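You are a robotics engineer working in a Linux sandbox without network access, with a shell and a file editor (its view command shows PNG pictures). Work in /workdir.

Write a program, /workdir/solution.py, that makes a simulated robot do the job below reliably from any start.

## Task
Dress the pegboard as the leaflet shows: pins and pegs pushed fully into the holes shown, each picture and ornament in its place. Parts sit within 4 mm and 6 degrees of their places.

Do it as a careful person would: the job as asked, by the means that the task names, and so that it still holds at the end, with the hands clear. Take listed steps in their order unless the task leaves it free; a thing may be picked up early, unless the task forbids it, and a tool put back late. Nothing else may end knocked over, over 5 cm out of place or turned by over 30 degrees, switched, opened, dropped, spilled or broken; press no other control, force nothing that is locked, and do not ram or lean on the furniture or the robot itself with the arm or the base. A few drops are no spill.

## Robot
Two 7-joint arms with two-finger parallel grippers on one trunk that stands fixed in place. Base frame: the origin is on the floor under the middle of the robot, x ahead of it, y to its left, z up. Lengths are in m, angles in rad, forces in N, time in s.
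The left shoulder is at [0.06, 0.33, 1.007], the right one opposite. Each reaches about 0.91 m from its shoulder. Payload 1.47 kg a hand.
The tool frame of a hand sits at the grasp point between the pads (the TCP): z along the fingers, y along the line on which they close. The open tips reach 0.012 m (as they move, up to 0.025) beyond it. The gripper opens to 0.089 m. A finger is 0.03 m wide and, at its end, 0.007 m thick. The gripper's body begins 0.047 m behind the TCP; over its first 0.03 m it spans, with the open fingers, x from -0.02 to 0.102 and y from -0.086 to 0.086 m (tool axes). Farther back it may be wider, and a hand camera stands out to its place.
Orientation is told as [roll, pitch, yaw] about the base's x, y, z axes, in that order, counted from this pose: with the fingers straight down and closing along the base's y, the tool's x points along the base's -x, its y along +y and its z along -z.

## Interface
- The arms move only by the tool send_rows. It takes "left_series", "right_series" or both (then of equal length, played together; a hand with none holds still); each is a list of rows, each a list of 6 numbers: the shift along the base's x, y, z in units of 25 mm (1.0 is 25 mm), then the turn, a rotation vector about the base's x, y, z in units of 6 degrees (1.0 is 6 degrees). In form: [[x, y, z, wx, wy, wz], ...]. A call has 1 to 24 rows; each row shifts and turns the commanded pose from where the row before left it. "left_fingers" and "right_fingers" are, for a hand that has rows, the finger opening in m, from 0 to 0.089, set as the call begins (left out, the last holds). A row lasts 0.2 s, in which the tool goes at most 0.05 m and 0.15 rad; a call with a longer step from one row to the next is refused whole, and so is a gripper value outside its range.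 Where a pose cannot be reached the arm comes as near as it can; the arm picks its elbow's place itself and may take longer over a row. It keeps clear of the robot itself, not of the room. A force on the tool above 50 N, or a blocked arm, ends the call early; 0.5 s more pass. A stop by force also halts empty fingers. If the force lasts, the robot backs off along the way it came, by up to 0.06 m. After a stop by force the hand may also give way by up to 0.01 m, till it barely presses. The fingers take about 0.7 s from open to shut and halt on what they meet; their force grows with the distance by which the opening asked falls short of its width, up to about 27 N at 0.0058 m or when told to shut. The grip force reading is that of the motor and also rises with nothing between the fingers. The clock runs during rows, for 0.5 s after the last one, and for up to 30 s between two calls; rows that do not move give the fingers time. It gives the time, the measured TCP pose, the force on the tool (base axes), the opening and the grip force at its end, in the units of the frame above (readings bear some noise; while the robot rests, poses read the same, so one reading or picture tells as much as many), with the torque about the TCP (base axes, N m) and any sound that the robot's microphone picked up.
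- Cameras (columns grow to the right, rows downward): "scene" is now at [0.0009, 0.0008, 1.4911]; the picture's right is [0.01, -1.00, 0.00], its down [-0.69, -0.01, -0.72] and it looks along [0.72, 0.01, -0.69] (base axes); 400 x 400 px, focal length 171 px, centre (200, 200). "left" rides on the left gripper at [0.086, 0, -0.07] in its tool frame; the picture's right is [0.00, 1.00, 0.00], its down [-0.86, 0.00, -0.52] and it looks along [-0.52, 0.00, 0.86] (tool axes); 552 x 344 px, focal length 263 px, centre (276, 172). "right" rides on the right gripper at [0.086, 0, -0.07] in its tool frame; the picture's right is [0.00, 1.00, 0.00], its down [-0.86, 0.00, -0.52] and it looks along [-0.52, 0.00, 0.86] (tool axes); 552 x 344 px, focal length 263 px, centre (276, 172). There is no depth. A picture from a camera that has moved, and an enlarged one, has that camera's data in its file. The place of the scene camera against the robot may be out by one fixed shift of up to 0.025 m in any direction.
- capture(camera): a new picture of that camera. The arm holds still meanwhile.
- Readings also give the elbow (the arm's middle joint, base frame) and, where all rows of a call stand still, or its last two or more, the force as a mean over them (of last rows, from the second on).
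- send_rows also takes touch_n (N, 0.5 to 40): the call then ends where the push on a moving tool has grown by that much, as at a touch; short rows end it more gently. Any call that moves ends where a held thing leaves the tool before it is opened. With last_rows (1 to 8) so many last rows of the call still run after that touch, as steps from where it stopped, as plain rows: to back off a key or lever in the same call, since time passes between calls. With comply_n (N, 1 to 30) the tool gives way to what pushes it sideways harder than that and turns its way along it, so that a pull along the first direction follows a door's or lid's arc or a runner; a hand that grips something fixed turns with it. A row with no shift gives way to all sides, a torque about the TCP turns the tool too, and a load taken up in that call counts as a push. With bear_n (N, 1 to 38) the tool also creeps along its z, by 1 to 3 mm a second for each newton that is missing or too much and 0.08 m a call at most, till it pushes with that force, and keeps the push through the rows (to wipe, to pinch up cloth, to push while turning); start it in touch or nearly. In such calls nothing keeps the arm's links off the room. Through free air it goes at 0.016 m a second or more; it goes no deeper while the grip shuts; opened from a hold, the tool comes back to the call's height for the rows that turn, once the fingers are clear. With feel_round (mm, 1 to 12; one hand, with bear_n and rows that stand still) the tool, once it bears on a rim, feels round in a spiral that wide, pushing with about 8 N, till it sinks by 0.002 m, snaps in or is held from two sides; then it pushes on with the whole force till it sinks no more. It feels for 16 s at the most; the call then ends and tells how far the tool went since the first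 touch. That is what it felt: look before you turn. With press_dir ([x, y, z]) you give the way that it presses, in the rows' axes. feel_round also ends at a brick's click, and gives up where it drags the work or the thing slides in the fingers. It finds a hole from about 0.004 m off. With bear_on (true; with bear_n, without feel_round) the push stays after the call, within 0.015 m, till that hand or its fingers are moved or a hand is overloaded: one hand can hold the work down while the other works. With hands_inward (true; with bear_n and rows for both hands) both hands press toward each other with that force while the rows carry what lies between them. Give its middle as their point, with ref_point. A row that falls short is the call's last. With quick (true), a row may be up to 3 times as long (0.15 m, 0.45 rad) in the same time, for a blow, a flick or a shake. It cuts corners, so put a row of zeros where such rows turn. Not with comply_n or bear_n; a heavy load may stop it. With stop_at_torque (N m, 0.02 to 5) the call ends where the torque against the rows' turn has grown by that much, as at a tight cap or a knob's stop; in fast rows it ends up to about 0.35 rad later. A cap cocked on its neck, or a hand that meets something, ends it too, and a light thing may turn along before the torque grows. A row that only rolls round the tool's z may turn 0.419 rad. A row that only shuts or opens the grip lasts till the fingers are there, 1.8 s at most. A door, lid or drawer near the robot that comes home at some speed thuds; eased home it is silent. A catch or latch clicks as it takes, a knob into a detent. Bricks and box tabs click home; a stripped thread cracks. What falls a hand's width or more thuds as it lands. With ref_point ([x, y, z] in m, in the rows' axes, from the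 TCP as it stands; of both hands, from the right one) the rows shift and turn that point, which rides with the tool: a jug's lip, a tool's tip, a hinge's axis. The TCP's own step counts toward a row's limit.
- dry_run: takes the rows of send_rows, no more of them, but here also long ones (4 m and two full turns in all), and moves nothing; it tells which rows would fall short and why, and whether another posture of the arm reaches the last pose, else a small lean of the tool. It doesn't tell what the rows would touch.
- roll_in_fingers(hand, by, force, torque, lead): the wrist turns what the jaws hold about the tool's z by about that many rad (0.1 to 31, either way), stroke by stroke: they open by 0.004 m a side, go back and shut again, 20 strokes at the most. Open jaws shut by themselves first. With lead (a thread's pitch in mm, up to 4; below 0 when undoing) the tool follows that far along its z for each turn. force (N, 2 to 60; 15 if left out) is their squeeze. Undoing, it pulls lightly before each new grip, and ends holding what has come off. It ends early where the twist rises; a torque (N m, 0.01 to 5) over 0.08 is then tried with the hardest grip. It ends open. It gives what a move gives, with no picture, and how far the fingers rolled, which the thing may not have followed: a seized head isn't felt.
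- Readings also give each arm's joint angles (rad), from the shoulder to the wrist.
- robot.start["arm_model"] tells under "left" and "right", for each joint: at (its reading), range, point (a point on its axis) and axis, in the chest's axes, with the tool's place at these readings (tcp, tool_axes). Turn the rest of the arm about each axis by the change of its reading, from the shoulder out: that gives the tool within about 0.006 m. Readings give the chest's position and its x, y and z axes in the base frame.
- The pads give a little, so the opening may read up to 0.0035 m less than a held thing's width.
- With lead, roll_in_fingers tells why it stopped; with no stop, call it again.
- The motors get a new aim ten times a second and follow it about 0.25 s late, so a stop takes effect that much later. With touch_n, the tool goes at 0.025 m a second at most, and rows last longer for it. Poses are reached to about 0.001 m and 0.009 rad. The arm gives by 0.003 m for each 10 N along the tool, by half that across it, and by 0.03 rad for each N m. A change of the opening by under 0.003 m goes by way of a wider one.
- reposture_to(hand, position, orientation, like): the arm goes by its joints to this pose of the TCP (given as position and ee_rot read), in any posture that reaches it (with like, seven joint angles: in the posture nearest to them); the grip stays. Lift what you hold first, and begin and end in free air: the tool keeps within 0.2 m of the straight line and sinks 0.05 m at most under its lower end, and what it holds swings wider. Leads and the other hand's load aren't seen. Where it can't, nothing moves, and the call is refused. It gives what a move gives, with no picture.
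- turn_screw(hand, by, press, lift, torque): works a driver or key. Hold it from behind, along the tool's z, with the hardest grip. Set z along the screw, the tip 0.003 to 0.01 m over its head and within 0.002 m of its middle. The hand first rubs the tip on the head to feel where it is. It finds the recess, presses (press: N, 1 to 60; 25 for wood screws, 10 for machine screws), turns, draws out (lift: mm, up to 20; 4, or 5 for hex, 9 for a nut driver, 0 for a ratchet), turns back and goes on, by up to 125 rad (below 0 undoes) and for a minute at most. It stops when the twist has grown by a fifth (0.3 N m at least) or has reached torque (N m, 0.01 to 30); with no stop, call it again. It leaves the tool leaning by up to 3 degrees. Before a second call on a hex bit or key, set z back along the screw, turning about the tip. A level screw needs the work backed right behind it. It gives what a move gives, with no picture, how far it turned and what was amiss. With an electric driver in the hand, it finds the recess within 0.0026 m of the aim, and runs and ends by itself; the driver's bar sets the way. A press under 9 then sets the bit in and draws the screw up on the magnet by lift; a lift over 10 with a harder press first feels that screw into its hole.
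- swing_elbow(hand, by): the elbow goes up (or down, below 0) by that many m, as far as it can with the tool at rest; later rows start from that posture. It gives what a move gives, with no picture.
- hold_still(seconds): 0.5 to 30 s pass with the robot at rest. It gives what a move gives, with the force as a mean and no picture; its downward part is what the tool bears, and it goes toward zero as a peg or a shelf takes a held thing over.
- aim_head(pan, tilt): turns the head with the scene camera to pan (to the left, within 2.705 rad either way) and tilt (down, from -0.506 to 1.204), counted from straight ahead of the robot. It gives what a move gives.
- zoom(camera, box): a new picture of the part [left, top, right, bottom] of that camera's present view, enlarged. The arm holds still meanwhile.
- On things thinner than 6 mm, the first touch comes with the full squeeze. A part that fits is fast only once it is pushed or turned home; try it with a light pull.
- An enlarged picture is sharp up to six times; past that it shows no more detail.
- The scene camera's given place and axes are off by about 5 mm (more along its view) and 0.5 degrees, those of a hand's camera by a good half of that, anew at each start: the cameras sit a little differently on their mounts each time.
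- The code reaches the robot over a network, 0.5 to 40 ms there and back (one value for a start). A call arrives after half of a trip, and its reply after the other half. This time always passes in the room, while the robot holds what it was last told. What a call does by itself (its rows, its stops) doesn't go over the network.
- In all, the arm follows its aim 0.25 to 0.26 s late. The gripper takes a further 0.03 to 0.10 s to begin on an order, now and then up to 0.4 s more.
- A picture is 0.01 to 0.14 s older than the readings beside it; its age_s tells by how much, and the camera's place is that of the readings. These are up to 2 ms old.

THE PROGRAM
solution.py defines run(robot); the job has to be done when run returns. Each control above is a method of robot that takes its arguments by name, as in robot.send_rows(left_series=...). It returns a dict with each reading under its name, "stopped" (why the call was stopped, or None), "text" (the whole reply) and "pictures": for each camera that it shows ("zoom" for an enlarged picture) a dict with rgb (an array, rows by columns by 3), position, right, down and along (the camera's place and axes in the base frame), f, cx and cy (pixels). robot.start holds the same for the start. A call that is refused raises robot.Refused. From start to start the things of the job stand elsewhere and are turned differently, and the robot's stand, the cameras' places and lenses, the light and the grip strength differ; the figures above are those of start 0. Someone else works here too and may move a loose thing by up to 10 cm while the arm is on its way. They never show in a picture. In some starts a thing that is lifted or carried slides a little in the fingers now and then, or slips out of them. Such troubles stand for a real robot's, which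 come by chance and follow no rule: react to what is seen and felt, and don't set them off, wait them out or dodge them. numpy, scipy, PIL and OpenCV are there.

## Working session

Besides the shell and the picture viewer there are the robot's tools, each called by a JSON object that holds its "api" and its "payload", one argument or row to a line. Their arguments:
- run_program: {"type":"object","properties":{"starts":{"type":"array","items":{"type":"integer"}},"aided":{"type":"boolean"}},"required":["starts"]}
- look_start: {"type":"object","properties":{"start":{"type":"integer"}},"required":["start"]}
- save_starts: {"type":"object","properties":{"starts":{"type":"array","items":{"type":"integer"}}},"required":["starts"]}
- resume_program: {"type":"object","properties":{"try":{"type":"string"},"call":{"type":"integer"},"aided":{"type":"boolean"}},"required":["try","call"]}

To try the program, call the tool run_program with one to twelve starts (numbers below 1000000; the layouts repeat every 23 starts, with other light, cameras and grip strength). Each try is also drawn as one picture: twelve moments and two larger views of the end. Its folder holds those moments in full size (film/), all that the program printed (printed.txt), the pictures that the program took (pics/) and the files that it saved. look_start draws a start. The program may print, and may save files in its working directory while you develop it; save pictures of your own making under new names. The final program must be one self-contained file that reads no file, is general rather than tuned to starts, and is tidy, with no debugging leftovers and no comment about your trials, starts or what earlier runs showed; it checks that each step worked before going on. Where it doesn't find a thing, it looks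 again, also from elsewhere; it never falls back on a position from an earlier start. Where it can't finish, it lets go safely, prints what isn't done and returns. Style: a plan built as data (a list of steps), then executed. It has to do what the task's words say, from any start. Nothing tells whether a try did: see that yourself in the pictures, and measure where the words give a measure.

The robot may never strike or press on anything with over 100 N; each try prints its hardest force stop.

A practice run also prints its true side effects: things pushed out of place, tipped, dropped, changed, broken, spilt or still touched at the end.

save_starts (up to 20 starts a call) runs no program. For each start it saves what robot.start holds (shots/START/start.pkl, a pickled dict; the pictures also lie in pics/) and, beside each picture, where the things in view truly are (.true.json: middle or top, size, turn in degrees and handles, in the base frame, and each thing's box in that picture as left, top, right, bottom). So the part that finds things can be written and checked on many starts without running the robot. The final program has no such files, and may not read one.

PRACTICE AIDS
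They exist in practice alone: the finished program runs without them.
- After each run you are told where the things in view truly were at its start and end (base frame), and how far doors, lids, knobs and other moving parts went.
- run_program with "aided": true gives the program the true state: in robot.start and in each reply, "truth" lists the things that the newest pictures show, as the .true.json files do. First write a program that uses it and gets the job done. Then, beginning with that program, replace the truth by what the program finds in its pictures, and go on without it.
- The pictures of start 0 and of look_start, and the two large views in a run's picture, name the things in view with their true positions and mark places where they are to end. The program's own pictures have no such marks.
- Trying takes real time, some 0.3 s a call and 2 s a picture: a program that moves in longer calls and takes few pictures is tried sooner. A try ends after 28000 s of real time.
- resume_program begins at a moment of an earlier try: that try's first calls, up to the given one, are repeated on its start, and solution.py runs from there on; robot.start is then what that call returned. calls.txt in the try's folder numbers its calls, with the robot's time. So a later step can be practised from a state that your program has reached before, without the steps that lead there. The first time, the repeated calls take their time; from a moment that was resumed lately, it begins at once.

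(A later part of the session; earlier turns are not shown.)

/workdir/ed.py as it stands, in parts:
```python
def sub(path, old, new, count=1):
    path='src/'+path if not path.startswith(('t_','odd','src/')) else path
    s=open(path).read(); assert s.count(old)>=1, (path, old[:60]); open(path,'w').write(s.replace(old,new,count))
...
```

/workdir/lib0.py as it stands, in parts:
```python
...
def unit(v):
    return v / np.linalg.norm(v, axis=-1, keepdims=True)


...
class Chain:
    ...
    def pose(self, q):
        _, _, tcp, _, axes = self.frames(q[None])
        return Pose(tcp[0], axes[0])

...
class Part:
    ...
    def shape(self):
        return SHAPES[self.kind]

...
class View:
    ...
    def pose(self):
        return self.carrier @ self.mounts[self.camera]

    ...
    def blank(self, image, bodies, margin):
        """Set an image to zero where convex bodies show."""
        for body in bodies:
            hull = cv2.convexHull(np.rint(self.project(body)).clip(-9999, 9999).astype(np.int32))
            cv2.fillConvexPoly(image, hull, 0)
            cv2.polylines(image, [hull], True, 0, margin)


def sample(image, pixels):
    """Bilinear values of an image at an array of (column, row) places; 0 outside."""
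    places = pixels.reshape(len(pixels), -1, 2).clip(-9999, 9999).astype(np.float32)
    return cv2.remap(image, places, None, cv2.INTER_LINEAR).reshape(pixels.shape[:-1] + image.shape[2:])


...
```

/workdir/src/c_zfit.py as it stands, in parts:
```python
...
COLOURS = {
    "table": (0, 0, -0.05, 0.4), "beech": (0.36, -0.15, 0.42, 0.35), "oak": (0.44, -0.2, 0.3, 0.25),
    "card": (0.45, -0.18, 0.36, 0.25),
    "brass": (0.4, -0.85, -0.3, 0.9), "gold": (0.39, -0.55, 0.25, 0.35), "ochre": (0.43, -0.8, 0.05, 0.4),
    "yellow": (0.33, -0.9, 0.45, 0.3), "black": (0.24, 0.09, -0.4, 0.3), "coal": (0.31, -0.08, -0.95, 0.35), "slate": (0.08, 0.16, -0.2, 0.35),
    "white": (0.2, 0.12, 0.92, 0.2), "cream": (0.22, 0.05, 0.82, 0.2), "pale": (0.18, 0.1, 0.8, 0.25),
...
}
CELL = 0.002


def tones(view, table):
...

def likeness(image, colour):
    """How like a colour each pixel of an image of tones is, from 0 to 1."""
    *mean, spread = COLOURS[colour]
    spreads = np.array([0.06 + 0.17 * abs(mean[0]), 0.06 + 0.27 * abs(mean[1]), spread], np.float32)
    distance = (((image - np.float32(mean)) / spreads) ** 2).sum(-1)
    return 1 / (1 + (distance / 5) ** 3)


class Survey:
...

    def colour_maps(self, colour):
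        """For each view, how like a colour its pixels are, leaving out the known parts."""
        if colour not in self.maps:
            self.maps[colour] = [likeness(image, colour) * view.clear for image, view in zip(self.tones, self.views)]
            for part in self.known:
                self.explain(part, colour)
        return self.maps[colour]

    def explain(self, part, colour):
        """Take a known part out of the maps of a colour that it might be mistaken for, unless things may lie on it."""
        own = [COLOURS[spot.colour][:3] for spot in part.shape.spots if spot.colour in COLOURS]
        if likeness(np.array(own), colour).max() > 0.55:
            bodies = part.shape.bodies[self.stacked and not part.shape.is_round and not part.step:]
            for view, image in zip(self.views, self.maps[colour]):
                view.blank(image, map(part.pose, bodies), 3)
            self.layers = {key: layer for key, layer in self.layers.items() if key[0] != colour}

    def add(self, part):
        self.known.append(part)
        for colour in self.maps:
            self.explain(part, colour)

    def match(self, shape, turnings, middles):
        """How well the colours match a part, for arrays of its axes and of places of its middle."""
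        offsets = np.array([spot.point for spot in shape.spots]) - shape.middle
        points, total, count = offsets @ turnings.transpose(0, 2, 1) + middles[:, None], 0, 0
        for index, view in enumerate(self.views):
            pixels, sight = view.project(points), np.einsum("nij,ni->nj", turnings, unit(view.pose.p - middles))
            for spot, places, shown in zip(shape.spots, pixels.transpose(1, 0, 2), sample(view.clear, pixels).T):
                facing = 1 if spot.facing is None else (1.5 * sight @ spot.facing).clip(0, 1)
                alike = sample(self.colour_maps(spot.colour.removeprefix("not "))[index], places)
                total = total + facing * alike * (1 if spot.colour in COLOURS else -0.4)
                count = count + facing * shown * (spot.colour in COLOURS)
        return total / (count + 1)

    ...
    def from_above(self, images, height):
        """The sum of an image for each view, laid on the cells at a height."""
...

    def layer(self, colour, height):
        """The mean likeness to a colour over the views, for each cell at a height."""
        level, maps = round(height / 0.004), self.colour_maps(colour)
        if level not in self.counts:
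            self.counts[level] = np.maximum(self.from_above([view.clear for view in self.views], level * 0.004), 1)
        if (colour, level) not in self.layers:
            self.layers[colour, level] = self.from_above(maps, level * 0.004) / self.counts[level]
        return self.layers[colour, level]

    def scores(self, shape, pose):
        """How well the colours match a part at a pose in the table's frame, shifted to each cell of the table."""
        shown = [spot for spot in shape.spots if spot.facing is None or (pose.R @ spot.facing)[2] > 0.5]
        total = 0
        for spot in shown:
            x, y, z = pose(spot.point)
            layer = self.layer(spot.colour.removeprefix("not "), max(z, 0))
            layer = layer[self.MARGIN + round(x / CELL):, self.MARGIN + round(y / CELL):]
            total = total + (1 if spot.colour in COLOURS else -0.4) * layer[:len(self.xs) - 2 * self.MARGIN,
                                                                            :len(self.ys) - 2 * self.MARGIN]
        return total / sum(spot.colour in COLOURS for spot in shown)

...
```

```bash
cd /workdir && cat src/b_kin.py; cat ed.py build.sh show.sh t_log.py; ls; ls runs 2>/dev/null | tail -20
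```

```text
# ---------------------------------------------------------------------------------------------- the arms' shape

CAMERA_MOUNT = Pose((0.086, 0, -0.07), np.array([[0, 1, 0], [-0.8566, 0, -0.516], [-0.516, 0, 0.8566]]).T)
WIDE_OPEN = 0.089


def tip_depth(opening):
    """How far the fingertips reach beyond the TCP; they move on an arc."""
    return np.sqrt(0.055 ** 2 - (opening / 2 - 0.009) ** 2) - 0.0299


def hand_balls(opening):
    """Balls (x, y, z, radius) that cover a hand in its tool frame; the first PAD_BALLS are the pads."""
    tip, half = tip_depth(opening), opening / 2
    knuckle = np.arcsin((half - 0.009) / 0.055) + 0.4
    pads = [(x, half + y, tip - z, 0.0037) for x in (-0.0115, 0, 0.0115) for y, z in ((0.0045, 0.0035), (0.009, 0.011))]
    pads += [(x, half + y, tip - 0.021, 0.0065) for x in (-0.009, 0.009) for y in (0.006, 0.011)]
    pads += [(x, half + y, tip - 0.032, 0.008) for x in (-0.008, 0.008) for y in (0.008, 0.0155)]
    links = [(0.006, half + 0.012, tip - 0.046, 0.011), (-0.006, half + 0.012, tip - 0.046, 0.011),
             (0, half + 0.02, tip - 0.046, 0.011),
             (0, half + 0.027, tip - 0.061, 0.013),
             (0, 0.035 + 0.044 * np.sin(knuckle), 0.044 * np.cos(knuckle) - 0.091, 0.012),
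             (0, 0.034, -0.068, 0.025), (0, 0.024, -0.094, 0.034), (0, 0.045, -0.137, 0.013)]
    body = [(0, 0, -0.068, 0.025), (0, 0, -0.125, 0.044), (0, 0, -0.16, 0.043), (0, 0, -0.195, 0.043),
            (0, 0, -0.232, 0.048), (0.088, 0, -0.072, 0.022), (0.066, 0, -0.088, 0.009), (0.05, 0, -0.1, 0.009)]
    mirrored = [(x, side * y, z, r) for x, y, z, r in pads + links for side in (1, -1)]
    return np.array(mirrored + body)


PAD_BALLS = 28


def finger_corners(opening):
    """Corners of the finger on the tool's +y side."""
    sections = [(0, 0, 0.007), (0.04, 0, 0.02), (0.065, 0.012, 0.045)]
    return np.array([(x, opening / 2 + y, tip_depth(opening) - back) for back, *ys in sections for y in ys
                     for x in (-0.015, 0.015)])


def finger_solids(tool, opening):
    """Boxes for the fingers of a hand, as they hide things from the other one."""
    return [(tool @ Pose((0, side * (opening / 2 + thick), tip_depth(opening) - back)), np.array([0.015, thick, long]), False)
            for side in (1, -1) for back, long, thick in ((0.01, 0.01, 0.004), (0.035, 0.015, 0.009), (0.09, 0.04, 0.022))]


class Chain:
    """Forward and closed-form inverse kinematics of one arm."""

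    def __init__(self, model, chest):
        points, axes = np.vstack([model["point"], model["tcp"]]), unit(np.array(model["axis"]))
        for j, reading in enumerate(model["at"]):
            back = turn(-reading * axes[j])
            points[j + 1:] = (points[j + 1:] - points[j]) @ back.T + points[j]
            axes[j:] = axes[j:] @ back.T
        self.sign, self.shoulder = np.sign(axes[0, 2]), points[0] + chest
        self.upper, self.fore, self.hand = [(points[b] - points[a]) * (1, 0, 1) for a, b in ((0, 3), (3, 5), (5, 7))]
        self.low, self.high = np.array(model["range"]).T

    def frames(self, q):
        """Elbow, wrist, TCP, forearm axes and tool axes for an array of postures."""
        s = self.sign
        upper = about(2, s * q[:, 0]) @ about(1, q[:, 1]) @ about(2, s * q[:, 2])
        fore = upper @ about(1, q[:, 3])
        cuff = fore @ about(2, s * q[:, 4])
        hand = cuff @ about(1, q[:, 5])
        elbow = self.shoulder + upper @ self.upper
        wrist = elbow + fore @ self.fore
        return elbow, wrist, wrist + hand @ self.hand, cuff, hand @ about(2, s * q[:, 6] + np.pi)

    def pose(self, q):
        _, _, tcp, _, axes = self.frames(q[None])
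        return Pose(tcp[0], axes[0])

    def link_balls(self, q):
        """Centres (postures x balls x 3) and radii of balls that cover the arm's links."""
        elbow, wrist, tcp, cuff, axes = self.frames(q)
        side, along = cuff[:, :, 1], cuff[:, :, 2]
        centres = [wrist + 0.025 * side, wrist - 0.025 * side, (wrist + tcp - 0.22 * axes[:, :, 2]) / 2]
        centres += [wrist - d * along for d in (0.07, 0.14, 0.21, 0.28)]
        centres += [self.shoulder + share * (elbow - self.shoulder) for share in (1, 0.6)]
        return np.stack(centres, 1), np.array([0.052, 0.052, 0.05, 0.075, 0.075, 0.065, 0.065, 0.08, 0.075])

    def postures(self, pose, count=72, margin=0.2):
        """Joint angles that reach a pose, sampled along the last joint."""
        s, q7 = self.sign, np.linspace(self.low[6] + margin, self.high[6] - margin, count)
        hand = pose.R @ about(2, -s * q7 - np.pi)
        reach = pose.p - hand @ self.hand - self.shoulder
        a, b = np.linalg.norm(self.upper), np.linalg.norm(self.fore)
        bend = ((reach ** 2).sum(1) - a * a - b * b) / (2 * a * b)
        q4 = np.arccos(bend.clip(-1, 1)) + np.arcsin(self.upper[0] / a) - np.arcsin(self.fore[0] / b)
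        in_fore, in_hand = about(1, -q4) @ self.upper + self.fore, np.einsum("nij,ni->nj", hand, reach)
        lean = in_fore[:, 2] / np.hypot(in_hand[:, 0], in_hand[:, 2])
        valid, found = (bend < 0.96) & (abs(lean) < 1), []
        for side in (1, -1):
            q6 = np.arctan2(-in_hand[:, 0], in_hand[:, 2]) + side * np.arccos(lean.clip(-1, 1))
            cuff = hand @ about(1, -q6)
            in_cuff = np.einsum("nij,ni->nj", cuff, reach)
            q5 = np.arctan2(in_fore[:, 1], in_fore[:, 0]) - np.arctan2(in_cuff[:, 1], in_cuff[:, 0])
            m = cuff @ about(2, -q5) @ about(1, -q4)
            q1, q3 = np.arctan2(m[:, 1, 2], m[:, 0, 2]), np.arctan2(m[:, 2, 1], -m[:, 2, 0])
            for flip in (0, np.pi):
                q2 = np.arccos(m[:, 2, 2].clip(-1, 1)) * np.cos(flip)
                angles = [wrap(s * q1 + flip), q2, wrap(s * q3 + flip), q4, wrap(s * q5), wrap(q6 - 0.7) + 0.7, q7]
                found.append(np.stack(angles, 1)[valid])
        q = np.concatenate(found)
        return q[self.slack(q) >= margin - 1e-6]

    def slack(self, q):
        return np.minimum(q - self.low, self.high - q).min(-1)

    def drawn_to(self, q, places):
        """Postures near an array of postures that have the TCP near given places."""
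        for _ in range(5):
            tcp = self.frames((q[:, None] + 1e-5 * np.eye(8, 7, -1)).reshape(-1, 7))[2].reshape(-1, 8, 3)
            steps = np.linalg.pinv((tcp[:, 1:] - tcp[:, :1]) / 1e-5, rcond=0.05)
            q = np.clip(q + np.einsum("ni,nij->nj", places - tcp[:, 0], steps), self.low + 0.2, self.high - 0.2)
        return q

    def follow(self, q, poses):
        """The postures that least joint motion gives along a list of poses, or None if it fails."""
        trail = []
        for pose in poses:
            for _ in range(12):
                _, _, tcp, _, axes = self.frames(np.vstack([q, q + 1e-5 * np.eye(7)]))
                error = np.r_[pose.p - tcp[0], 0.3 * turn_of(pose.R @ axes[0].T)]
                if np.linalg.norm(error) < 5e-4:
                    break
                spin = axes[1:] @ axes[0].T
                jacobian = np.c_[tcp[1:] - tcp[0], 0.3 * spin[:, (2, 0, 1), (1, 2, 0)]].T / 1e-5
                q = q + jacobian.T @ np.linalg.solve(jacobian @ jacobian.T + 1e-4 * np.eye(6), error)
            else:
                return None
            if self.slack(q) < 0.08:
                return None
            trail.append(q)
        return np.array(trail)


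class Room:
    """Boxes and cylinders to keep clear of: (pose, half sizes, whether round about its z)."""

    def __init__(self, solids):
        self.centres = np.array([pose.p for pose, _, _ in solids])
        self.axes = np.array([pose.R for pose, _, _ in solids])
        self.halves = np.array([half for _, half, _ in solids])
        self.round = np.array([is_round for _, _, is_round in solids])

    def distance(self, points):
        """Signed distance from each point to the nearest solid."""
        flat = points.reshape(-1, 3)
        low, high = flat.min(0) - 0.13, flat.max(0) + 0.13
        nearest = np.full(len(flat), 0.13)
        for centre, axes, half, is_round in zip(self.centres, self.axes, self.halves, self.round):
            extent = abs(axes) @ half
            if (centre + extent < low).any() or (centre - extent > high).any():
                continue
            x, y, z = abs((flat - centre) @ axes).T
            x, y = (np.hypot(x, y) - half[0], -1.0) if is_round else (x - half[0], y - half[1])
            z = z - half[2]
            outside = np.sqrt(np.maximum(x, 0) ** 2 + np.maximum(y, 0) ** 2 + np.maximum(z, 0) ** 2)
            nearest = np.minimum(nearest, outside + np.minimum(np.maximum(np.maximum(x, y), z), 0))
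        return nearest.reshape(points.shape[:-1])

    def clearance(self, poses, balls):
        """Clearance of each ball at each of the poses that carry them."""
        axes, places = np.array([pose.R for pose in poses]), np.array([pose.p for pose in poses])
        return self.distance(np.einsum("nij,bj->nbi", axes, balls[:, :3]) + places[:, None]) - balls[:, 3]


def sub(path, old, new, count=1):
    path='src/'+path if not path.startswith(('t_','odd','src/')) else path
    s=open(path).read(); assert s.count(old)>=1, (path, old[:60]); open(path,'w').write(s.replace(old,new,count))
def between(path, start, end, new):
    path='src/'+path; s=open(path).read(); a=s.index(start); b=s.index(end,a+1) if end else len(s)
    open(path,'w').write(s[:a]+new+s[b:])
#!/bin/sh
cd /workdir
cat src/a_head.py src/b_kin.py src/b_shapes.py src/c_view.py src/c_zfit.py src/d_arm.py src/e_eyes.py src/e_plan.py src/e_job.py > lib0.py; cat lib0.py src/z_dev.py > solution.py
#!/bin/sh
# show.sh RUN FROM TO : notes between two call numbers, compact
awk -v a=$2 -v b=$3 '{n=substr($1,2)+0} n>=a && n<=b' runs/$1/notes.txt | grep -v " width " | sed 's/true-believed/t-b/; s/  */ /g; s/\[ /[/g; s/ \]/]/g; s/\. / /g; s/array//g' | cut -c1-${4:-170}
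from t_truth import *
from montage import montage
import glob,logs
def loadrun(run):
    D=logs.read(f'runs/{run}/log.pkl'); mounts={k:Pose(*m) for k,m in D['mounts'].items()}; b=Pose(*D['board']); out=[]
    for l in D['log']:
        pic=dict(rgb=cv2.imdecode(l['jpg'],1),f=l['f'],cx=l['centre'][0]+0.5,cy=l['centre'][1]+0.5)
        v=View(l['cam'],pic,Pose(*l['carrier']),mounts,l['opening']); v.n=l['n']; v.truth=l["truth"]; v.tag=l.get("tag"); v.opening=l['opening']
        v.parts=[Part(k,Pose(p,R),s) for k,p,R,s,h in l['parts']]; v.held=next((p for p,q in zip(v.parts,l['parts']) if q[4]),None); out.append(v)
    return out,b
def overlay(v,b,parts=None,colour=(0,0,255),im=None):
    im=np.ascontiguousarray(v.rgb[:,:,::-1]) if im is None else im
    for p in parts if parts is not None else v.parts:
        if not v.inside(v.project(p.middle),-100) or v.pose.inv(p.middle)[2]<0.02: continue
        room=Room(fixtures(b)+[s for o in v.parts if np.linalg.norm(o.middle-p.middle)>0.012 for s in o.solids()])
        pts,n=outline(p.shape,p.pose,v,room)
        for q in v.project(pts): cv2.circle(im,(int(round(q[0])),int(round(q[1]))),1,colour,-1)
    cv2.putText(im,str(v.n),(3,15),0,0.5,(255,255,0)); return im
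if __name__=='__main__':
    V,b=loadrun(sys.argv[1]); ns=list(map(int,sys.argv[4:]))
    if not ns: print([(v.n,v.camera) for v in V])
    else: montage([overlay(v,b) for v in V if v.n in ns],'v/a.png',int(sys.argv[2]),float(sys.argv[3]))
build.sh
ed.py
lib0.py
logs.py
montage.py
odd.py
pics
runs
shots
show.sh
solution.py
src
start0
t_a.py
t_board.py
t_cal.py
t_cal2.py
t_cal3.py
t_chk.py
t_col.py
t_dbg.py
t_l2.py
t_l3.py
t_log.py
t_m.py
t_mem.py
t_odd.py
t_odd2.py
t_p2.py
t_plan.py
t_prof.py
t_rect.py
t_shape.py
t_sim.py
t_sur.py
t_tab.py
t_top.py
t_truth.py
v
xk.py
021_start0
021_start10
021_start4
021_start5
021_start7
021_start8
022_start24
022_start27
022_start33
023_start0
023_start11
023_start2
023_start29
023_start3
023_start9
024_start0
024_start11
024_start2
024_start25
024_start9
```

```bash
cd /workdir && cat odd.py t_odd.py t_odd2.py t_sim.py t_truth.py src/x_drop.py; python odd.py 024 | cut -c1-200 | head -90
```

```text
"""Only the odd lines of runs' notes, and the final true offsets."""
import logs,sys,re,pickle,glob,numpy as np
from lib0 import *
NAMES = {'peg': 'shelf peg', 'shelf': 'oak shelf', 'pin': 'picture pin', 'jar': 'urn'}
def vecs(l): return [np.array(x.split(),float) for x in re.findall(r'\[([-\d\. e+]+)\]',l[l.index(']')+1:])]
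def short(l): return re.sub(r' +',' ',l.replace('true-believed','t-b')).replace('[ ','[').replace(' ]',']').replace('. ',' ').strip()[:150]
for run in sorted(sum([glob.glob(f'runs/{a}*') for a in sys.argv[1:]],[])):
    print('==',run); last=None; fits=0; kind=''
    for l in open(run+'/notes.txt'):
        w=l.split()
        if l[0]!='[' or len(w)<3: continue
        v=vecs(l); what=w[2]; odd=False
        if what in('PLAN','SHIFT','BACK','DRAG'): fits=0; kind=w[3]
        if what in('SETBACK','SHIFT','DRAG','BACK','stop','sound','pressed','Traceback','AGAIN','SEEK'): odd=True; l=l.split('|')[0] if what!='stop' else l[:90]
        elif what=='SURVEY': odd='{}' not in l
        elif what=='fit': fits+=1; odd=fits>1; l=l.split('|')[0]
        elif what=='grip': sh=float(re.search(r'\] ([\d.]+) (true|no)',l)[1]); odd=sh<0.5 or abs(v[0]).max()>3 or (len(v)>2 and abs(v[2]).max()>2)
        elif what in('pick','placed'): sh=float(re.search(r'share ([\d.]+)',l)[1]); odd=sh<0.5 or abs(v[0]).max()>2.6 or (len(v)>1 and abs(v[1]).max()>2.2)
        elif what=='held': odd=float(w[3])<48
        elif what=='entered': odd=v[0][0]<-17
        elif what=='pushed': odd=v[0][0]<-2.5
        if odd:
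            s=short(l); key=s.split('] ',1)[1]
            if key!=last: print(s, kind if what in('grip','held','entered','pushed') else '')
            last=key
    try:
        D=logs.read(run+'/log.pkl'); b=Pose(*D['board']); T=D['log'][-1]['truth']; j=Planner.__new__(Planner); j.board=b; res=[]
        for s in PLAN:
            m=j.place_of(s)(SHAPES[s.kind].middle); c=[np.array(t['centre']) for t in T if NAMES.get(s.kind,s.kind) in t['name']]
            if not c: continue
            d=min((x-m for x in c),key=np.linalg.norm)*1000
            if np.linalg.norm(d[:2])>1.8 or abs(d[2])>2.5: res.append(f'{s.kind}{d.round(1)}')
        print('end offsets:',re.sub(' +',' ',' '.join(res)))
    except Exception as e: print(e)
"""Offline: search on the close views of dropped parts."""
from t_log import *
import time
np.set_printoptions(precision=1,suppress=True)
ims=[]
for run in sys.argv[1:]:
    V,b=loadrun(run); C=[v for v in V if isinstance(v.tag,tuple)]
    for i in range(0,len(C)-3,4):
        vs=C[i:i+4]; _,kind,t=vs[0].tag; sh=SHAPES[kind]; t0=time.time()
        S=Survey(vs,b,[],stacked=True); c,P=S.search(sh,np.array(t['centre'])+(0.006,-0.006,0.004))
        tilt=np.degrees(np.arccos(P.R[2,2]))
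        print(run[-2:],vs[0].n,kind,round(c,2),(P(sh.middle)-t['centre'])*1000,round(tilt),t['tilt'],f'{time.time()-t0:.0f}s',flush=True)
        v=vs[0]; v.parts=[Part(kind,P)]; ims.append(overlay(v,b)[:,100:452].copy())
montage(ims,'v/a.png',6,0.55)
"""Offline: credits of wrong kinds on the close views of dropped parts."""
from t_log import *
import time
np.set_printoptions(precision=1,suppress=True)
for run in sys.argv[1:]:
    V,b=loadrun(run); C=[v for v in V if isinstance(v.tag,tuple)]
    for i in range(0,len(C)-3,4):
        vs=C[i:i+4]; _,kind,t=vs[0].tag; line=[]; t0=time.time()
        for k in SHAPES:
            if k=='block': continue
            S=Survey(vs,b,[],True); c,P=S.search(SHAPES[k],np.array(t['centre'])+(0.006,-0.006,0.004))
            if c>0.12 or k==kind: line.append(f"{k.upper() if k==kind else k} {c:.2f}")
        print(run[-2:],vs[0].n,*line,f'{time.time()-t0:.0f}s',flush=True)
"""Kinematic dry run of the whole job: no pictures, no contact."""
from t_plan import *
import lib0, collections
class Fake:
    Refused=RuntimeError
    def __init__(s,start): s.start=start
class Sim(Job):
    def note(s,*a):
        if a[0] in('shift','drag','meet'): s.tags.append(a[0].upper()+':'+a[1].kind)
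    def setq(s,arm,q):
        P=arm.chain.pose(q); r=s.reply
        r[arm.side+'_joint angles']=q; r[arm.side+'_position']=P.p; r[arm.side+'_ee_rot']=to_angles(P.R)
    def call(s,name,**k):
        s.reply=dict(s.reply,stopped=None); s.calls[name]+=1
        if name=='reposture_to':
            arm=s.arms[HANDS.index(k['hand'])]; s.dist+=abs(np.array(k['like'])-arm.q).max(); s.setq(arm,np.array(k['like']))
        for arm in s.arms:
            if arm.side+'_series' in k:
                P=arm.pose; L=[]
                for r in np.array(k[arm.side+'_series'])*([0.025]*3+[np.radians(6)]*3): P=Pose(P.p+r[:3],turn(r[3:])@P.R); L.append(P)
                t=arm.chain.follow(arm.q,L)
                if t is None: raise Setback('follow failed')
                s.setq(arm,t[-1]); s.reply[arm.side+'_position']=P.p; s.reply[arm.side+'_ee_rot']=to_angles(P.R)
                if arm.side+'_fingers' in k: s.reply[arm.side+'_grip_width']=k[arm.side+'_fingers'] or s.w
            if arm.load: arm.load.pose=arm.pose@arm.grip
        return s.reply
    def picture(s,*a,**k): return None
    def close_ups(s,*a,**k): return None
    def watch(s,arm,p,*a):
        super().watch(arm,p,*a); c=arm.pose@CAMERA_MOUNT
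        if unit(p-c.p)@c.R[:,2]<0.98: s.tags.append('NOWATCH')
    def put_down(s,step,put=None):
        part=s.holder()[0].load; super().put_down(step,put)
        part.pose=part.pose.shifted((s.table.p[2]-part.pose(part.shape.vertices)[:,2].min())*Z)
    def survey(s):
        for a in s.arms: a.park()
    def grip(s,arm,part,grasp): s.w=grasp.width; super().grip(arm,part,grasp)
    def hover(s,reach,tool): s.w=0; super().hover(reach,tool)
    def drag(s,part,reach,shift): super().drag(part,reach,shift); part.pose=part.pose.shifted(shift)
    def push_in(s,arm,step): arm.move(arm.pose.shifted(-s.board.R@s.offset(arm.load,step))); return True
    hang=lay_on=stand=push_in
_r=Arm.route
def route(s,goal,room,over_table):
    t=time.time(); r=_r(s,goal,room,over_table); s.job.rt=max(getattr(s.job,'rt',0),time.time()-t)
    if r is None: s.job.tags.append(f'noroute{over_table:d}')
    elif len(r)>6: s.job.tags.append(f'via{len(r)}')
    return r
Arm.route=route
lib0.measure=lib0.fit_edges=lambda shape,pose,*a:(pose,1.0)
def sim(s):
    o=offline(s); j=Sim(Fake(o.robot.start)); j.board=o.board; j.parts=o.parts; j.table_known=True; j.tags=[]; j.calls=collections.Counter(); j.dist=0; j.w=0
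    for a in j.arms: a.park()
    return j
if __name__=='__main__':
  for s in map(int,sys.argv[1:]):
    j=sim(s); t0=time.time()
    for _, stage in itertools.groupby(PLAN, key=lambda step: step.stage):
        stage=list(stage)
        for attempt in range(2):
            for step in stage:
                if any(p.step is step for p in j.parts): continue
                try: j.do(step,attempt==0)
                except Setback as e:
                    j.tags.append(f'[{step.kind}: {e}]')
                    if hasattr(j,'fail'): pickle.dump(j.fail,open(f'v/fail{s}_{len(j.tags)}.pkl','wb')); del j.fail
                    part=next((a.load for a in j.arms if a.load),None) or next(iter(j.loose(step.kind)),None)
                    if part: part.step=step; part.pose=j.place_of(step)
                    for a in j.arms:
                        a.load=None; j.setq(a,np.array(j.robot.start[a.side+'_joint angles']))
    j.review()
    print(s,f'{time.time()-t0:.0f}s',dict(j.calls),round(j.dist),round(j.rt,1),*j.tags,flush=True)
from t_cal import *
KIND={'shelf peg':'peg','oak shelf':'shelf','picture pin':'pin','fern':'fern','house':'house','pear':'pear','boat':'boat','poppy':'poppy','vase':'vase','candle':'candle','cactus':'cactus','urn':'jar','peg block':'block'}
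def true_parts(T):
    out=[]
    for t in T:
        k=next((v for n,v in KIND.items() if n in t['name']),None)
        if not k: continue
        c=np.array(t['centre']); yaw=np.radians(t['yaw']); sh=SHAPES[k]
        if k in('shelf','block'): P=Pose(c,about(2,yaw+np.pi/2))
        elif not sh.is_round: R=about(2,yaw+np.pi/2)@about(1,np.pi/2); P=Pose(c-0.014*R[:,2],R)
        elif t['tilt']<10: P=Pose((c[0],c[1],t['foot_top_z'][0]))
        else: R=about(2,yaw)@about(0,np.radians(t['tilt'])); P=Pose(c-0.0265*R[:,2],R)
        out.append(Part(k,P))
    return out

def run(robot):
    j = Dev(robot); rng = np.random.default_rng(int(robot.start['left_position'][0] * 1e4)); tags = []
    def tag(name, views):
        for l in j.log[-views:]: l['tag'] = name
    try:
        j.find_board(); j.survey(); j.step = PLAN[0]
        kinds = ['pin', 'pin', 'peg', 'shelf'] + list(rng.choice(['pear', 'boat', 'house', 'fern', 'poppy'], 3, replace=False)) + list(rng.choice(['vase', 'candle', 'cactus', 'jar'], 2, replace=False))
        dropped = []
        for kind in rng.permutation(kinds):
            try:
                picks = j.picks(j.loose(kind)[:2])
                if not picks: continue
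                part, pick = picks[0]; arm = pick.arm; j.pick(part, pick)
                for _ in range(30):
                    R = about(2, rng.uniform(-0.6, 0.6)) @ about(1, -rng.uniform(0, 1.9)) @ FINGERS_DOWN @ about(2, np.pi * rng.integers(2))
                    if arm.go(Pose(j.table((rng.uniform(-0.19, -0.09), arm.outward * rng.uniform(-0.1, 0.4), rng.uniform(0.1, 0.2))), R)): break
                arm.load = None; j.parts.remove(part); arm.fingers(WIDE_OPEN); dropped.append(kind); arm.park()
            except Setback as e:
                j.say(e)
                for arm in j.arms:
                    arm.load = None; arm.fingers(WIDE_OPEN); arm.send([[0, 0, 0.02, 0, 0, 0]] * 5)
        keep = list(j.parts); j.parts = []; j.say(dropped)
        n = len(j.log); j.survey(); tag('survey', len(j.log) - n)
        T = {}
        for l in j.log[n:]:
            for t in l['truth']: T[(t['name'], *np.round(t['centre'], 3))] = t
        j.parts = []
        for arm in j.arms:
            for y in arm.outward * np.array([0.1, 0.4]):
                if j.view_from(arm, (-0.36, y, -0.06), (-0.1, y, -TABLE_BELOW_TOP_ROW), Z): tag('front', 1)
            arm.park()
        for t in T.values():
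            c = np.array(t['centre']); kind = next((k for k in SHAPES if NAMES.get(k, k) in t['name']), None)
            if kind not in dropped or c[2] < 0.7 or any(p.kind == kind and np.linalg.norm(p.middle - c) < (0.004 if p.shape.is_round else 0.016) for p in keep): continue
            box = c + 0.075 * np.vstack([np.eye(3), -np.eye(3)])
            for rises in ((0.26, 0.2), (0.14, 0.2)):
                for arm in j.arms: j.watch(arm, c, rises)
                for side in HANDS: j.picture(side, box)
                tag(('close', kind, t), 2)
            for arm in j.arms: arm.park()
    except Exception:
        j.say(traceback.format_exc()); print(traceback.format_exc()[-600:])
    finally:
        j.save()
== runs/024_start0
[81 136s] entered off [-20.9 0.7 -0.9] F [-1 -0.5 0.5] w 13.6 pin
[84 139s] fit pin -0.195 -0.14 
[391 567s] fit poppy -0.195 -0.14 
[397 571s] stop send_rows stopped in row 3 (left hand): the held thing left the tool; th 
[397 573s] SETBACK the poppy slipped out of the fingers 
[450 701s] SEEK poppy 0.03 z [-0.3 0.8 -0.5] t-b [243.5 -760.7 2.] yaw -90.0 tilt 0 
[460 743s] SEEK poppy 0.02 z [-1 -0.2 0.1] t-b [258.5 -742.2 -22.] yaw -90.0 tilt 0 
[472 791s] SEEK poppy 0.06 z [-0 1 -0.] t-b [255.7 -741.6 28.4] yaw -90.0 tilt 0 
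[472 791s] SURVEY missing {'poppy': 1} 
[745 1246s] fit shelf -0.13 -0.07 
[871 1412s] SETBACK no clear way for the left arm 
[933 1551s] SEEK poppy 0.05 z [-0.9 -0 0.5] t-b [260.6 416.1 21.9] yaw -90.0 tilt 0 
[941 1594s] SEEK poppy 0.05 z [-0.8 0.1 0.5] t-b [262.8 412.8 18.7] yaw -90.0 tilt 0 
[949 1638s] SEEK poppy 0.05 z [-0.9 -0.1 0.5] t-b [260.3 413 22.] yaw -90.0 tilt 0 
[949 1638s] SURVEY missing {'poppy': 1} 
[1020 1720s] placed shelf [-3.2 0.9 0.8] share 0.58 t-b [3.5 -1.9 -0.9] yaw -90.0 tilt 2 
[1028 1720s] AGAIN shelf 
[1079 1815s] SURVEY missing {'poppy': 1} 
[1130 1958s] SEEK poppy 0.03 z [-0.7 0.6 -0.4] t-b [251.3 -738.2 21.7] yaw -90.0 tilt 0 
[1140 2002s] SEEK poppy 0.06 z [-0.1 -1 0.2] t-b [261.2 -740.1 18.9] yaw -90.0 tilt 0 
[1147 2061s] SEEK poppy 0.06 z [-0.9 0.4 -0.] t-b [237.9 406 26.8] yaw -90.0 tilt 0 
[1147 2061s] SURVEY missing {'poppy': 1} 
end offsets: poppy[-30.1 -0. -61.8]
== runs/024_start11
[67 123s] SEEK pin 0.53 z [-0.1 1 -0.] t-b [0.2 -0.2 0.6] yaw 4.0 tilt 92 
[126 213s] entered off [-21.3 0.2 0.2] F [0.1 -0.3 -0.1] w 13.6 pin
[129 217s] fit pin -0.065 -0.14 
[490 729s] placed peg [3.3 -0.5 -1.1] share 0.74 t-b [-3.1 -0.5 -0.1] yaw 95.0 tilt 92 
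[524 773s] placed peg [3.1 0.3 -0.9] share 0.71 t-b [-2.8 -0.3 -0.3] yaw 94.0 tilt 92 
[550 816s] entered off [-20.2 0.4 -0.8] F [-0.1 -0.6 -0.5] w 11.6 peg
[553 820s] fit peg 0.195 -0.21 
[854 1202s] AGAIN vase 
end offsets: 
== runs/024_start2
[65 123s] SEEK pin 0.51 z [0 -1 -0.] t-b [-0.3 -0.2 0.4] yaw -179.0 tilt 92 
[75 150s] SEEK pin 0.38 z [-0 -1 -0.1] t-b [0 -0.8 -0.1] yaw -1.0 tilt 92 
[176 299s] SHIFT pin 0.065 0.0 
[277 502s] SETBACK no way to take a pin to its place 
[479 891s] SHIFT poppy -0.195 -0.14 
[500 934s] grip [0.5 0 0.1] [0 0.4 0.] 0.48 t-b [-0.8 -0.4 -0.2] yaw -90.0 tilt 90 poppy
[663 1197s] placed peg [2.7 0.4 -1.] share 0.72 t-b [-2.9 -0.4 -0.3] yaw 91.0 tilt 92 
[697 1244s] placed peg [3 1 -0.9] share 0.76 t-b [-3.3 -1 -0.4] yaw 94.0 tilt 92 
[1003 1667s] SETBACK no way to take a pin to its place 
end offsets: pin[ -0.8 -130. -1.3] fern[-193.3 135. -252. ] shelf[-0.6 -2. -0.3]
== runs/024_start25
[66 120s] SEEK pin 0.63 z [0 -1 -0.] t-b [-0.2 -0.3 0.1] yaw -179.0 tilt 92 
[76 145s] SEEK pin 0.32 z [-0.4 -0.7 0.5] t-b [5.1 -6.4 -9.3] yaw -1.0 tilt 92 
[108 223s] SEEK pin 0.1 z [0 -1 0.1] t-b [105.8 -105.2 3.7] yaw -90.0 tilt 0 
[126 258s] SEEK pin 0.0 z [0.2 -1 -0.1] t-b [94.3 -77.3 15.3] yaw -90.0 tilt 0 
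[193 368s] SHIFT pin 0.0 -0.07 
[250 509s] SEEK pin 0.63 z [-0.1 -1 -0.] t-b [-0.5 0.7 -0.] yaw 179.0 tilt 92 
[268 542s] SEEK pin 0.31 z [-0.1 -1 0.] t-b [-0.1 -0.4 -0.2] yaw -1.0 tilt 92 
[296 615s] SEEK pin 0.0 z [0.1 -1 -0.1] t-b [163.7 -77.5 -3.9] yaw 179.0 tilt 92 
[312 659s] SEEK pin 0.12 z [-0.2 1 0.1] t-b [33.8 -151.9 -7.8] yaw -1.0 tilt 92 
[330 699s] SEEK pin 0.1 z [-0.3 -0.8 0.5] t-b [71.5 101.9 -16.9] yaw 179.0 tilt 92 
[416 833s] SHIFT pin 0.195 0.0 
[478 967s] SETBACK the fingers did not close on the pin 
[564 1121s] SETBACK the fingers did not close on the pear 
[595 1186s] SEEK pear 0.5 z [1 -0.1 0.] t-b [-0 -0.5 0.4] yaw -97.0 tilt 90 
[689 1327s] SHIFT shelf 0.0 -0.07 
[764 1458s] SHIFT poppy -0.195 -0.14 
[978 1799s] placed peg [3 -0.3 -0.7] share 0.79 t-b [-3.2 -0.7 -0.4] yaw 94.0 tilt 92 
end offsets: shelf[-0.6 -2. -0.1]
== runs/024_start9
[76 129s] grip [-0.1 0 7.1] [-0 -1 0.] 0.75 t-b [0.5 0.1 0.4] yaw 90.0 tilt 91 pin
[78 129s] grip [-0.4 0 6.8] [0 -2 0.] 0.74 t-b [0.7 -0 0.2] yaw 90.0 tilt 91 pin
[79 136s] fit pin -0.195 -0.14 
[164 254s] pick pin [-0.3 0.7 0.] share 0.41 t-b [0.1 -0.4 -0.6] yaw 5.0 tilt 0 
[191 292s] grip [-4.1 0 8.5] [0 0.8 0.] 0.77 t-b [0.1 -0.1 0.1] yaw -91.0 tilt 90 pin
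[193 292s] grip [-3.6 0 8.9] [0 1.9 0.] 0.74 t-b [0.1 -0.1 0.7] yaw -91.0 tilt 90 pin
[194 298s] fit pin 0.065 0.0 
[215 322s] pick pin [1.1 -1.6 0.] share 0.32 t-b [-1.2 1.7 -0.6] yaw -176.0 tilt 0 
[374 559s] grip [3.5 0 2.] [-0 3.9 -0.] 0.64 t-b [-0.3 0.2 0.4] yaw -90.0 tilt 3 boat
[376 559s] grip [3.3 -0 2.2] [-0 3.8 0.] 0.69 t-b [-0.4 0.2 0.5] yaw -90.0 tilt 3 boat
[377 572s] fit boat -0.065 -0.14 
[523 781s] placed peg [4 -0.1 -1.2] share 0.77 t-b [-4.1 0.1 0.] yaw -86.0 tilt 92 
[553 824s] entered off [-22 -1.4 -0.1] F [-0.4 -0.8 -0.9] w 11.6 peg
[556 827s] fit peg 0.195 -0.21 
[563 834s] entered off [-21.6 0.3 -0.3] F [-0.8 -0.1 0.] w 11.6 peg
[566 838s] fit peg 0.195 -0.21 
[569 839s] grip [-2.8 -0 1.8] [0 -0.2 -0.] 0.71 t-b [-2.2 -4.3 2.3] yaw 84.0 tilt 91 peg
[573 845s] entered off [-19.6 1.5 -1.] F [-0.6 0.4 -0.5] w 11.6 peg
[576 848s] fit peg 0.195 -0.21 
[579 849s] grip [0.6 -0 -0.3] [0 0.4 -0.] 0.76 t-b [-1.8 -3.4 1.9] yaw 83.0 tilt 92 peg
[583 855s] entered off [-20.1 0 -0.4] F [-1 0.3 -0.3] w 11.6 peg
[586 859s] fit peg 0.195 -0.21 
[589 860s] grip [-0.3 0 0.2] [0 0.2 -0.] 0.74 t-b [-2.3 -4.3 2.1] yaw 84.0 tilt 91 peg
[593 866s] entered off [-19.5 1.7 -1.4] F [-0.5 -0.2 0.1] w 11.6 peg
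[596 870s] fit peg 0.195 -0.21 
```

```bash
cd /workdir && ./show.sh 024_start2 55 280 190 | grep -v "held\|placed\|entered\|pushed"; cat t_l2.py t_plan.py t_top.py; cat runs/024_start2/printed.txt | tail -5; ls runs/024_start2
```

```text
[65 123s] SEEK pin 0.51 z [0 -1 -0.] t-b [-0.3 -0.2 0.4] yaw -179.0 tilt 92
[75 150s] SEEK pin 0.38 z [-0 -1 -0.1] t-b [0 -0.8 -0.1] yaw -1.0 tilt 92
[75 150s] SURVEY missing {}
[75 150s] PLAN pin -0.195 -0.14 | right cost 0.1+0.2 open 32 z[-0.2 -0.2 -1.] x[-0.7 -0.7 0.3]
[81 164s] pick pin [0.4 -0.3 0.] share 0.68 t-b [-0.1 0.1 -0.8] yaw 112.0 tilt 0
[94 186s] fit pin -0.195 -0.14 | right cost 0.1+0.7 open 32 z[1 -0.2 -0.1] x[-0.3 -0.9 -0.4]
[98 191s] grip [0.5 0 -0.1] [0 0 -0.] 0.58 t-b [0.5 -0 -0.8] yaw 91.0 tilt 90
[109 203s] PLAN pin -0.065 -0.14 | right cost 0.0+0.4 open 32 z[0 0 -1.] x[0 1 0.]
[116 215s] pick pin [0.6 -0.4 0.] share 0.74 t-b [-0.2 0.1 -0.8] yaw -174.0 tilt 0
[128 234s] fit pin -0.065 -0.14 | right cost 0.0+0.7 open 32 z[1 -0 0.] x[-0 -0.9 0.4]
[132 240s] grip [-0.3 0 0.3] [-0 -0.7 -0.] 0.69 t-b [-0.1 -0.1 0.5] yaw 91.0 tilt 90
[143 252s] PLAN pin 0.0 -0.07 | right cost 0.0+0.7 open 32 z[0 0 -1.] x[-0.4 0.9 0.]
[149 263s] pick pin [0.5 0.2 0.] share 0.76 t-b [-0.1 -0.1 -0.8] yaw -90.0 tilt 0
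[161 281s] fit pin 0.0 -0.07 | right cost 0.0+0.4 open 32 z[1 -0 -0.] x[-0 -0.9 -0.4]
[165 286s] grip [-0.2 0 0.3] [0 -0.4 -0.] 0.78 t-b [0.3 0 0.1] yaw 90.0 tilt 90
[176 299s] SHIFT pin 0.065 0.0 | right cost 3.5+0.9 open 71 z[0.1 0.1 -1.] x[1 -0 0.1]
[182 340s] pick pin [0.2 -0.7 0.] share 0.62 t-b [-0.2 -0 -0.1] yaw -1.0 tilt 92
[197 360s] grip [-0.4 0 0.8] [0 -0.5 -0.] 0.5 t-b [0.5 -0.3 0.1] yaw 88.0 tilt 85
[199 360s] grip [-0.6 0 0.7] [-0 -0.4 0.] 0.54 t-b [0.5 -0.1 0.1] yaw 88.0 tilt 85
[226 405s] SURVEY missing {}
[226 405s] PLAN pin 0.065 0.0 | left cost 1.0+2.0 open 30 z[0 -0 -1.] x[1 0 0.]
[231 436s] pick pin [0.4 -0 0.] share 0.71 t-b [-0.2 -0.3 0.2] yaw 90.0 tilt 92
[239 448s] meet pin 0.065 0.0 | left cost 1.0+0.2 open 22 z[-0 -0 -1.] x[-0 -1 0.] | right cost 0.0+0.5 open 24 z[0 1 0.] x[0 0 -1.]
[247 461s] grip [0.3 0 0.] [-0 -3.8 -0.] 0.72 t-b [-0.4 0.2 -0.] yaw 0.0 tilt 94
[262 486s] fit pin 0.065 0.0 | right cost 0.0+0.6 open 32 z[1 -0 -0.] x[0 0.9 -0.4]
[266 490s] grip [0.1 -0 -0.2] [-0 -0.6 -0.] 0.72 t-b [0.1 -0.9 -0.1] yaw -92.0 tilt 90
[277 502s] SETBACK no way to take a pin to its place
from t_sim import *
j=sim(2)
for p in j.parts:
    L=j.table.inv@p.pose
    print(p.kind,(L(p.shape.middle)*1000).round(),L.R[:,2].round(2))
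print(j.board.p)
for p in j.loose('pin'):
    if p.has_toppled: print(p.middle,[(k.arm.side,k.grasp.cost,round(k.cost,1)) for _,k in j.picks([p])])
from t_truth import *
import types
def offline(s):
    st=pickle.load(open(f'shots/{s}/start.pkl','rb')); j=Job(types.SimpleNamespace(start=st))
    V,b,T=load(s); j.board=b; j.parts=true_parts(T)
    cache=f'v/parts{s}.pkl'
    if not os.path.exists(cache):
        import t_sur
        views,b,TP=t_sur.views_of(s); S=Survey(views,b,[])
        for kind in SHAPES:
            for n in range(STOCK[kind]):
                c,p=S.find(kind)
                if c>0.25: S.add(p)
        pickle.dump([(p.kind,p.pose.p,p.pose.R) for p in S.known],open(cache,'wb'))
    j.parts=[Part(k,Pose(p,R)) for k,p,R in pickle.load(open(cache,'rb'))]
    j.table_known=True
    return j
if __name__=='__main__':
  for s in map(int,sys.argv[1:]):
    j=offline(s); line=[]; t0=time.time()
    todo=list(PLAN); deferred=set()
    while todo:
        step=todo.pop(0); tag=''; t1=time.time()
        for _ in range(2):
            parts=j.loose(step.kind); plan=j.plan_fetch(step,parts)
            if plan: break
            if step not in deferred and any(t.stage==step.stage and t not in deferred for t in todo): plan='defer'; break
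            if sh:=j.plan_shift(step,parts): sh[0].pose=sh[2].pose; tag+='SHIFT+'
            elif sh:=j.plan_drag(step,parts): sh[0].pose=sh[0].pose.shifted(sh[2]); tag+=f'DRAG{(sh[2]*1000).round()}+'
            else: break
        if plan=='defer':
            deferred.add(step); todo.insert(sum(t.stage==step.stage for t in todo),step); continue
        if plan is None:
            line.append(step.kind.upper()+'!'); part=next(iter(parts),None)
            if part is None: continue
        else:
            part,p=plan; f=j.plan_fit(p.arm,part,p.grasp,step)
            if not f: tag+='HAND+'
            if len(p.way)>1: tag+='OUT+'
            c=p.grasp.cost+p.cost+(f.cost if f else 0)
            if tag or c>3.5: line.append(f'{tag}{step.kind}:{p.arm.side[0]}{c:.1f}({time.time()-t1:.0f}s)')
        part.step=step; part.pose=j.place_of(step)
    print(s,f'{time.time()-t0:.0f}s',*line,flush=True)
"""Top view of believed parts -> image."""
from t_plan import *
def top(j,extra=()):
    im=np.full((330,1150,3),255,np.uint8); px=lambda P:np.rint(np.c_[575-P[:,1]*800,20-P[:,0]*900]).astype(np.int32)
    for pose,half,_ in fixtures(j.board)[0:1]+fixtures(j.board)[2:]:
        c=j.board.inv(pose(np.array([(a,b,0) for a,b in((1,1),(1,-1),(-1,-1),(-1,1))])*half)); cv2.polylines(im,[px(c)],True,(150,150,150))
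    for p in list(j.parts)+list(extra):
        for b in p.shape.bodies: cv2.polylines(im,[cv2.convexHull(px(j.board.inv(p.pose(b))))],True,(0,160,0) if p.step else (0,0,200))
        cv2.putText(im,p.kind,tuple(map(int,px(j.board.inv(p.middle)[None])[0])),0,0.35,(0,0,0))
    return im
if __name__=='__main__':
    cv2.imwrite('v/a.png',np.vstack([top(offline(int(s))) for s in sys.argv[1:]]))
SETBACK no way to take a pin to its place
SETBACK no way to take a pin to its place
SETBACK no way to take a pin to its place
SETBACK no way to take a pin to its place
not done: ['pin', 'fern']
calls.txt
film
film.png
log.pkl
notes.txt
pics
printed.txt
solution.py
```

```bash
cd /workdir && mkdir -p v/src_024 && cp src/*.py v/src_024/ && cat > /tmp/e1.py <<'EOF'
from ed import *
# shade for steep faces
sub('c_zfit.py','''CELL = 0.002
''','''CELL = 0.002
SHADE = 1.0  # by how much a steep face may show darker than one that faces up
''')
sub('c_zfit.py','''def likeness(image, colour):
    """How like a colour each pixel of an image of tones is, from 0 to 1."""
    *mean, spread = COLOURS[colour]
    spreads = np.array([0.06 + 0.17 * abs(mean[0]), 0.06 + 0.27 * abs(mean[1]), spread], np.float32)
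    distance = (((image - np.float32(mean)) / spreads) ** 2).sum(-1)
    return 1 / (1 + (distance / 5) ** 3)
''','''def likeness(image, colour, steep=False):
    """How like a colour each pixel of an image of tones is, from 0 to 1."""
    *mean, spread = COLOURS[colour]
    spreads = np.array([0.06 + 0.17 * abs(mean[0]), 0.06 + 0.27 * abs(mean[1]), spread], np.float32)
    misses = image - np.float32(mean)
    misses[..., 2] -= misses[..., 2].clip(-SHADE * steep, 0)
    return 1 / (1 + (((misses / spreads) ** 2).sum(-1) / 5) ** 3)
''')
sub('c_zfit.py','''    def colour_maps(self, colour):
        """For each view, how like a colour its pixels are, leaving out the known parts."""
        if colour not in self.maps:
            self.maps[colour] = [likeness(image, colour) * view.clear for image, view in zip(self.tones, self.views)]
            for part in self.known:
                self.explain(part, colour)
        return self.maps[colour]

    def explain(self, part, colour):
        """Take a known part out of the maps of a colour that it might be mistaken for, unless things may lie on it."""
        own = [COLOURS[spot.colour][:3] for spot in part.shape.spots if spot.colour in COLOURS]
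        if likeness(np.array(own), colour).max() > 0.55:
            bodies = part.shape.bodies[self.stacked and not part.shape.is_round and not part.step:]
            for view, image in zip(self.views, self.maps[colour]):
                view.blank(image, map(part.pose, bodies), 3)
            self.layers = {key: layer for key, layer in self.layers.items() if key[0] != colour}

    def add(self, part):
        self.known.append(part)
        for colour in self.maps:
            self.explain(part, colour)
''','''    def colour_maps(self, spot, steep):
        """For each view, how like a spot's colour its pixels are, leaving out the known parts."""
        tint = spot.colour.removeprefix("not "), steep
        if tint not in self.maps:
            self.maps[tint] = [likeness(image, *tint) * view.clear for image, view in zip(self.tones, self.views)]
            for part in self.known:
                self.explain(part, tint)
        return self.maps[tint]

    def explain(self, part, tint):
        """Take a known part out of the maps of a tint that it might be mistaken for, unless things may lie on it."""
        own = [COLOURS[spot.colour][:3] for spot in part.shape.spots if spot.colour in COLOURS]
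        if likeness(np.array(own), *tint).max() > 0.55:
            bodies = part.shape.bodies[self.stacked and not part.shape.is_round and not part.step:]
            for view, image in zip(self.views, self.maps[tint]):
                view.blank(image, map(part.pose, bodies), 3)
            self.layers = {}

    def add(self, part):
        self.known.append(part)
        for tint in self.maps:
            self.explain(part, tint)
''')
sub('c_zfit.py','''                facing = 1 if spot.facing is None else (1.5 * sight @ spot.facing).clip(0, 1)
                alike = sample(self.colour_maps(spot.colour.removeprefix("not "))[index], places)
''','''                facing, alike = 1, sample(self.colour_maps(spot, False)[index], places)
                if spot.facing is not None:
                    facing = (1.5 * sight @ spot.facing).clip(0, 1)
                    if self.stacked:
                        shaded = sample(self.colour_maps(spot, True)[index], places)
                        alike = np.where(turnings[:, 2] @ spot.facing < 0.8, shaded, alike)
''')
sub('c_zfit.py','''    def layer(self, colour, height):
        """The mean likeness to a colour over the views, for each cell at a height."""
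        level, maps = round(height / 0.004), self.colour_maps(colour)
        if level not in self.counts:
            self.counts[level] = np.maximum(self.from_above([view.clear for view in self.views], level * 0.004), 1)
        if (colour, level) not in self.layers:
            self.layers[colour, level] = self.from_above(maps, level * 0.004) / self.counts[level]
        return self.layers[colour, level]
''','''    def layer(self, spot, steep, height):
        """The mean likeness to a spot's colour over the views, for each cell at a height."""
        level, maps = round(height / 0.004), self.colour_maps(spot, steep)
        if level not in self.counts:
            self.counts[level] = np.maximum(self.from_above([view.clear for view in self.views], level * 0.004), 1)
        if (key := (spot.colour, steep, level)) not in self.layers:
            self.layers[key] = self.from_above(maps, level * 0.004) / self.counts[level]
        return self.layers[key]
''')
sub('c_zfit.py','''        shown = [spot for spot in shape.spots if spot.facing is None or (pose.R @ spot.facing)[2] > 0.5]
        total = 0
        for spot in shown:
            x, y, z = pose(spot.point)
            layer = self.layer(spot.colour.removeprefix("not "), max(z, 0))
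''','''        sight = unit(Z - X) if self.stacked else Z
        shown = [spot for spot in shape.spots if spot.facing is None or sight @ pose.R @ spot.facing > 0.45]
        total = 0
        for spot in shown:
            x, y, z = pose(spot.point)
            layer = self.layer(spot, spot.facing is not None and bool(pose.R[2] @ spot.facing < 0.8), max(z, 0))
''')
EOF
python /tmp/e1.py && ./build.sh && ./show.sh 024_start0 385 475 190; python t_log.py 024_start0 | tr -d "'" | cut -c1-3000 | grep -o "(4[0-7][0-9], [a-z]*)" | tr '\n' ' '
```

```text
[388 554s] grip [-2.6 -0 2.2] [-0 3 -0.] 0.59 t-b [-0.1 0.3 0.1] yaw -90.0 tilt 3
[390 554s] grip [-2.4 -0 1.8] [-0 3.2 -0.] 0.6 t-b [0.2 0.3 -0.2] yaw -90.0 tilt 3
[391 567s] fit poppy -0.195 -0.14 | left cost 0.4+1.6 open 76 z[1 0 -0.2] x[0.2 -0 1.]
[394 568s] grip [-0.3 0 0.2] [-0 -0 0.] 0.57 t-b [-0.4 -0 0.5] yaw -90.0 tilt 1
[397 571s] stop send_rows stopped in row 3 (left hand): the held thing left the tool; the commanded pose is now the measured one [0.7476, -0.1651, 0.8787] [0.6624, -0.3689, 0.9083]
[397 573s] SETBACK the poppy slipped out of the fingers
[450 701s] SEEK poppy 0.03 z [-0.3 0.8 -0.5] t-b [243.5 -760.7 2.] yaw -90.0 tilt 0
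[460 743s] SEEK poppy 0.02 z [-1 -0.2 0.1] t-b [258.5 -742.2 -22.] yaw -90.0 tilt 0
[472 791s] SEEK poppy 0.06 z [-0 1 -0.] t-b [255.7 -741.6 28.4] yaw -90.0 tilt 0
[472 791s] SURVEY missing {'poppy': 1}
(402, scene) (403, scene) (404, scene) (405, scene) (409, left) (412, left) (417, right) (420, right) (425, left) (430, left) (435, right) (440, right) (444, left) (445, right) (449, left) (450, right) (454, left) (455, right) (459, left) (460, right) (464, left) (465, right) (471, left) (472, right) (476, scene) (477, scene) (478, scene) (479, scene) 
```

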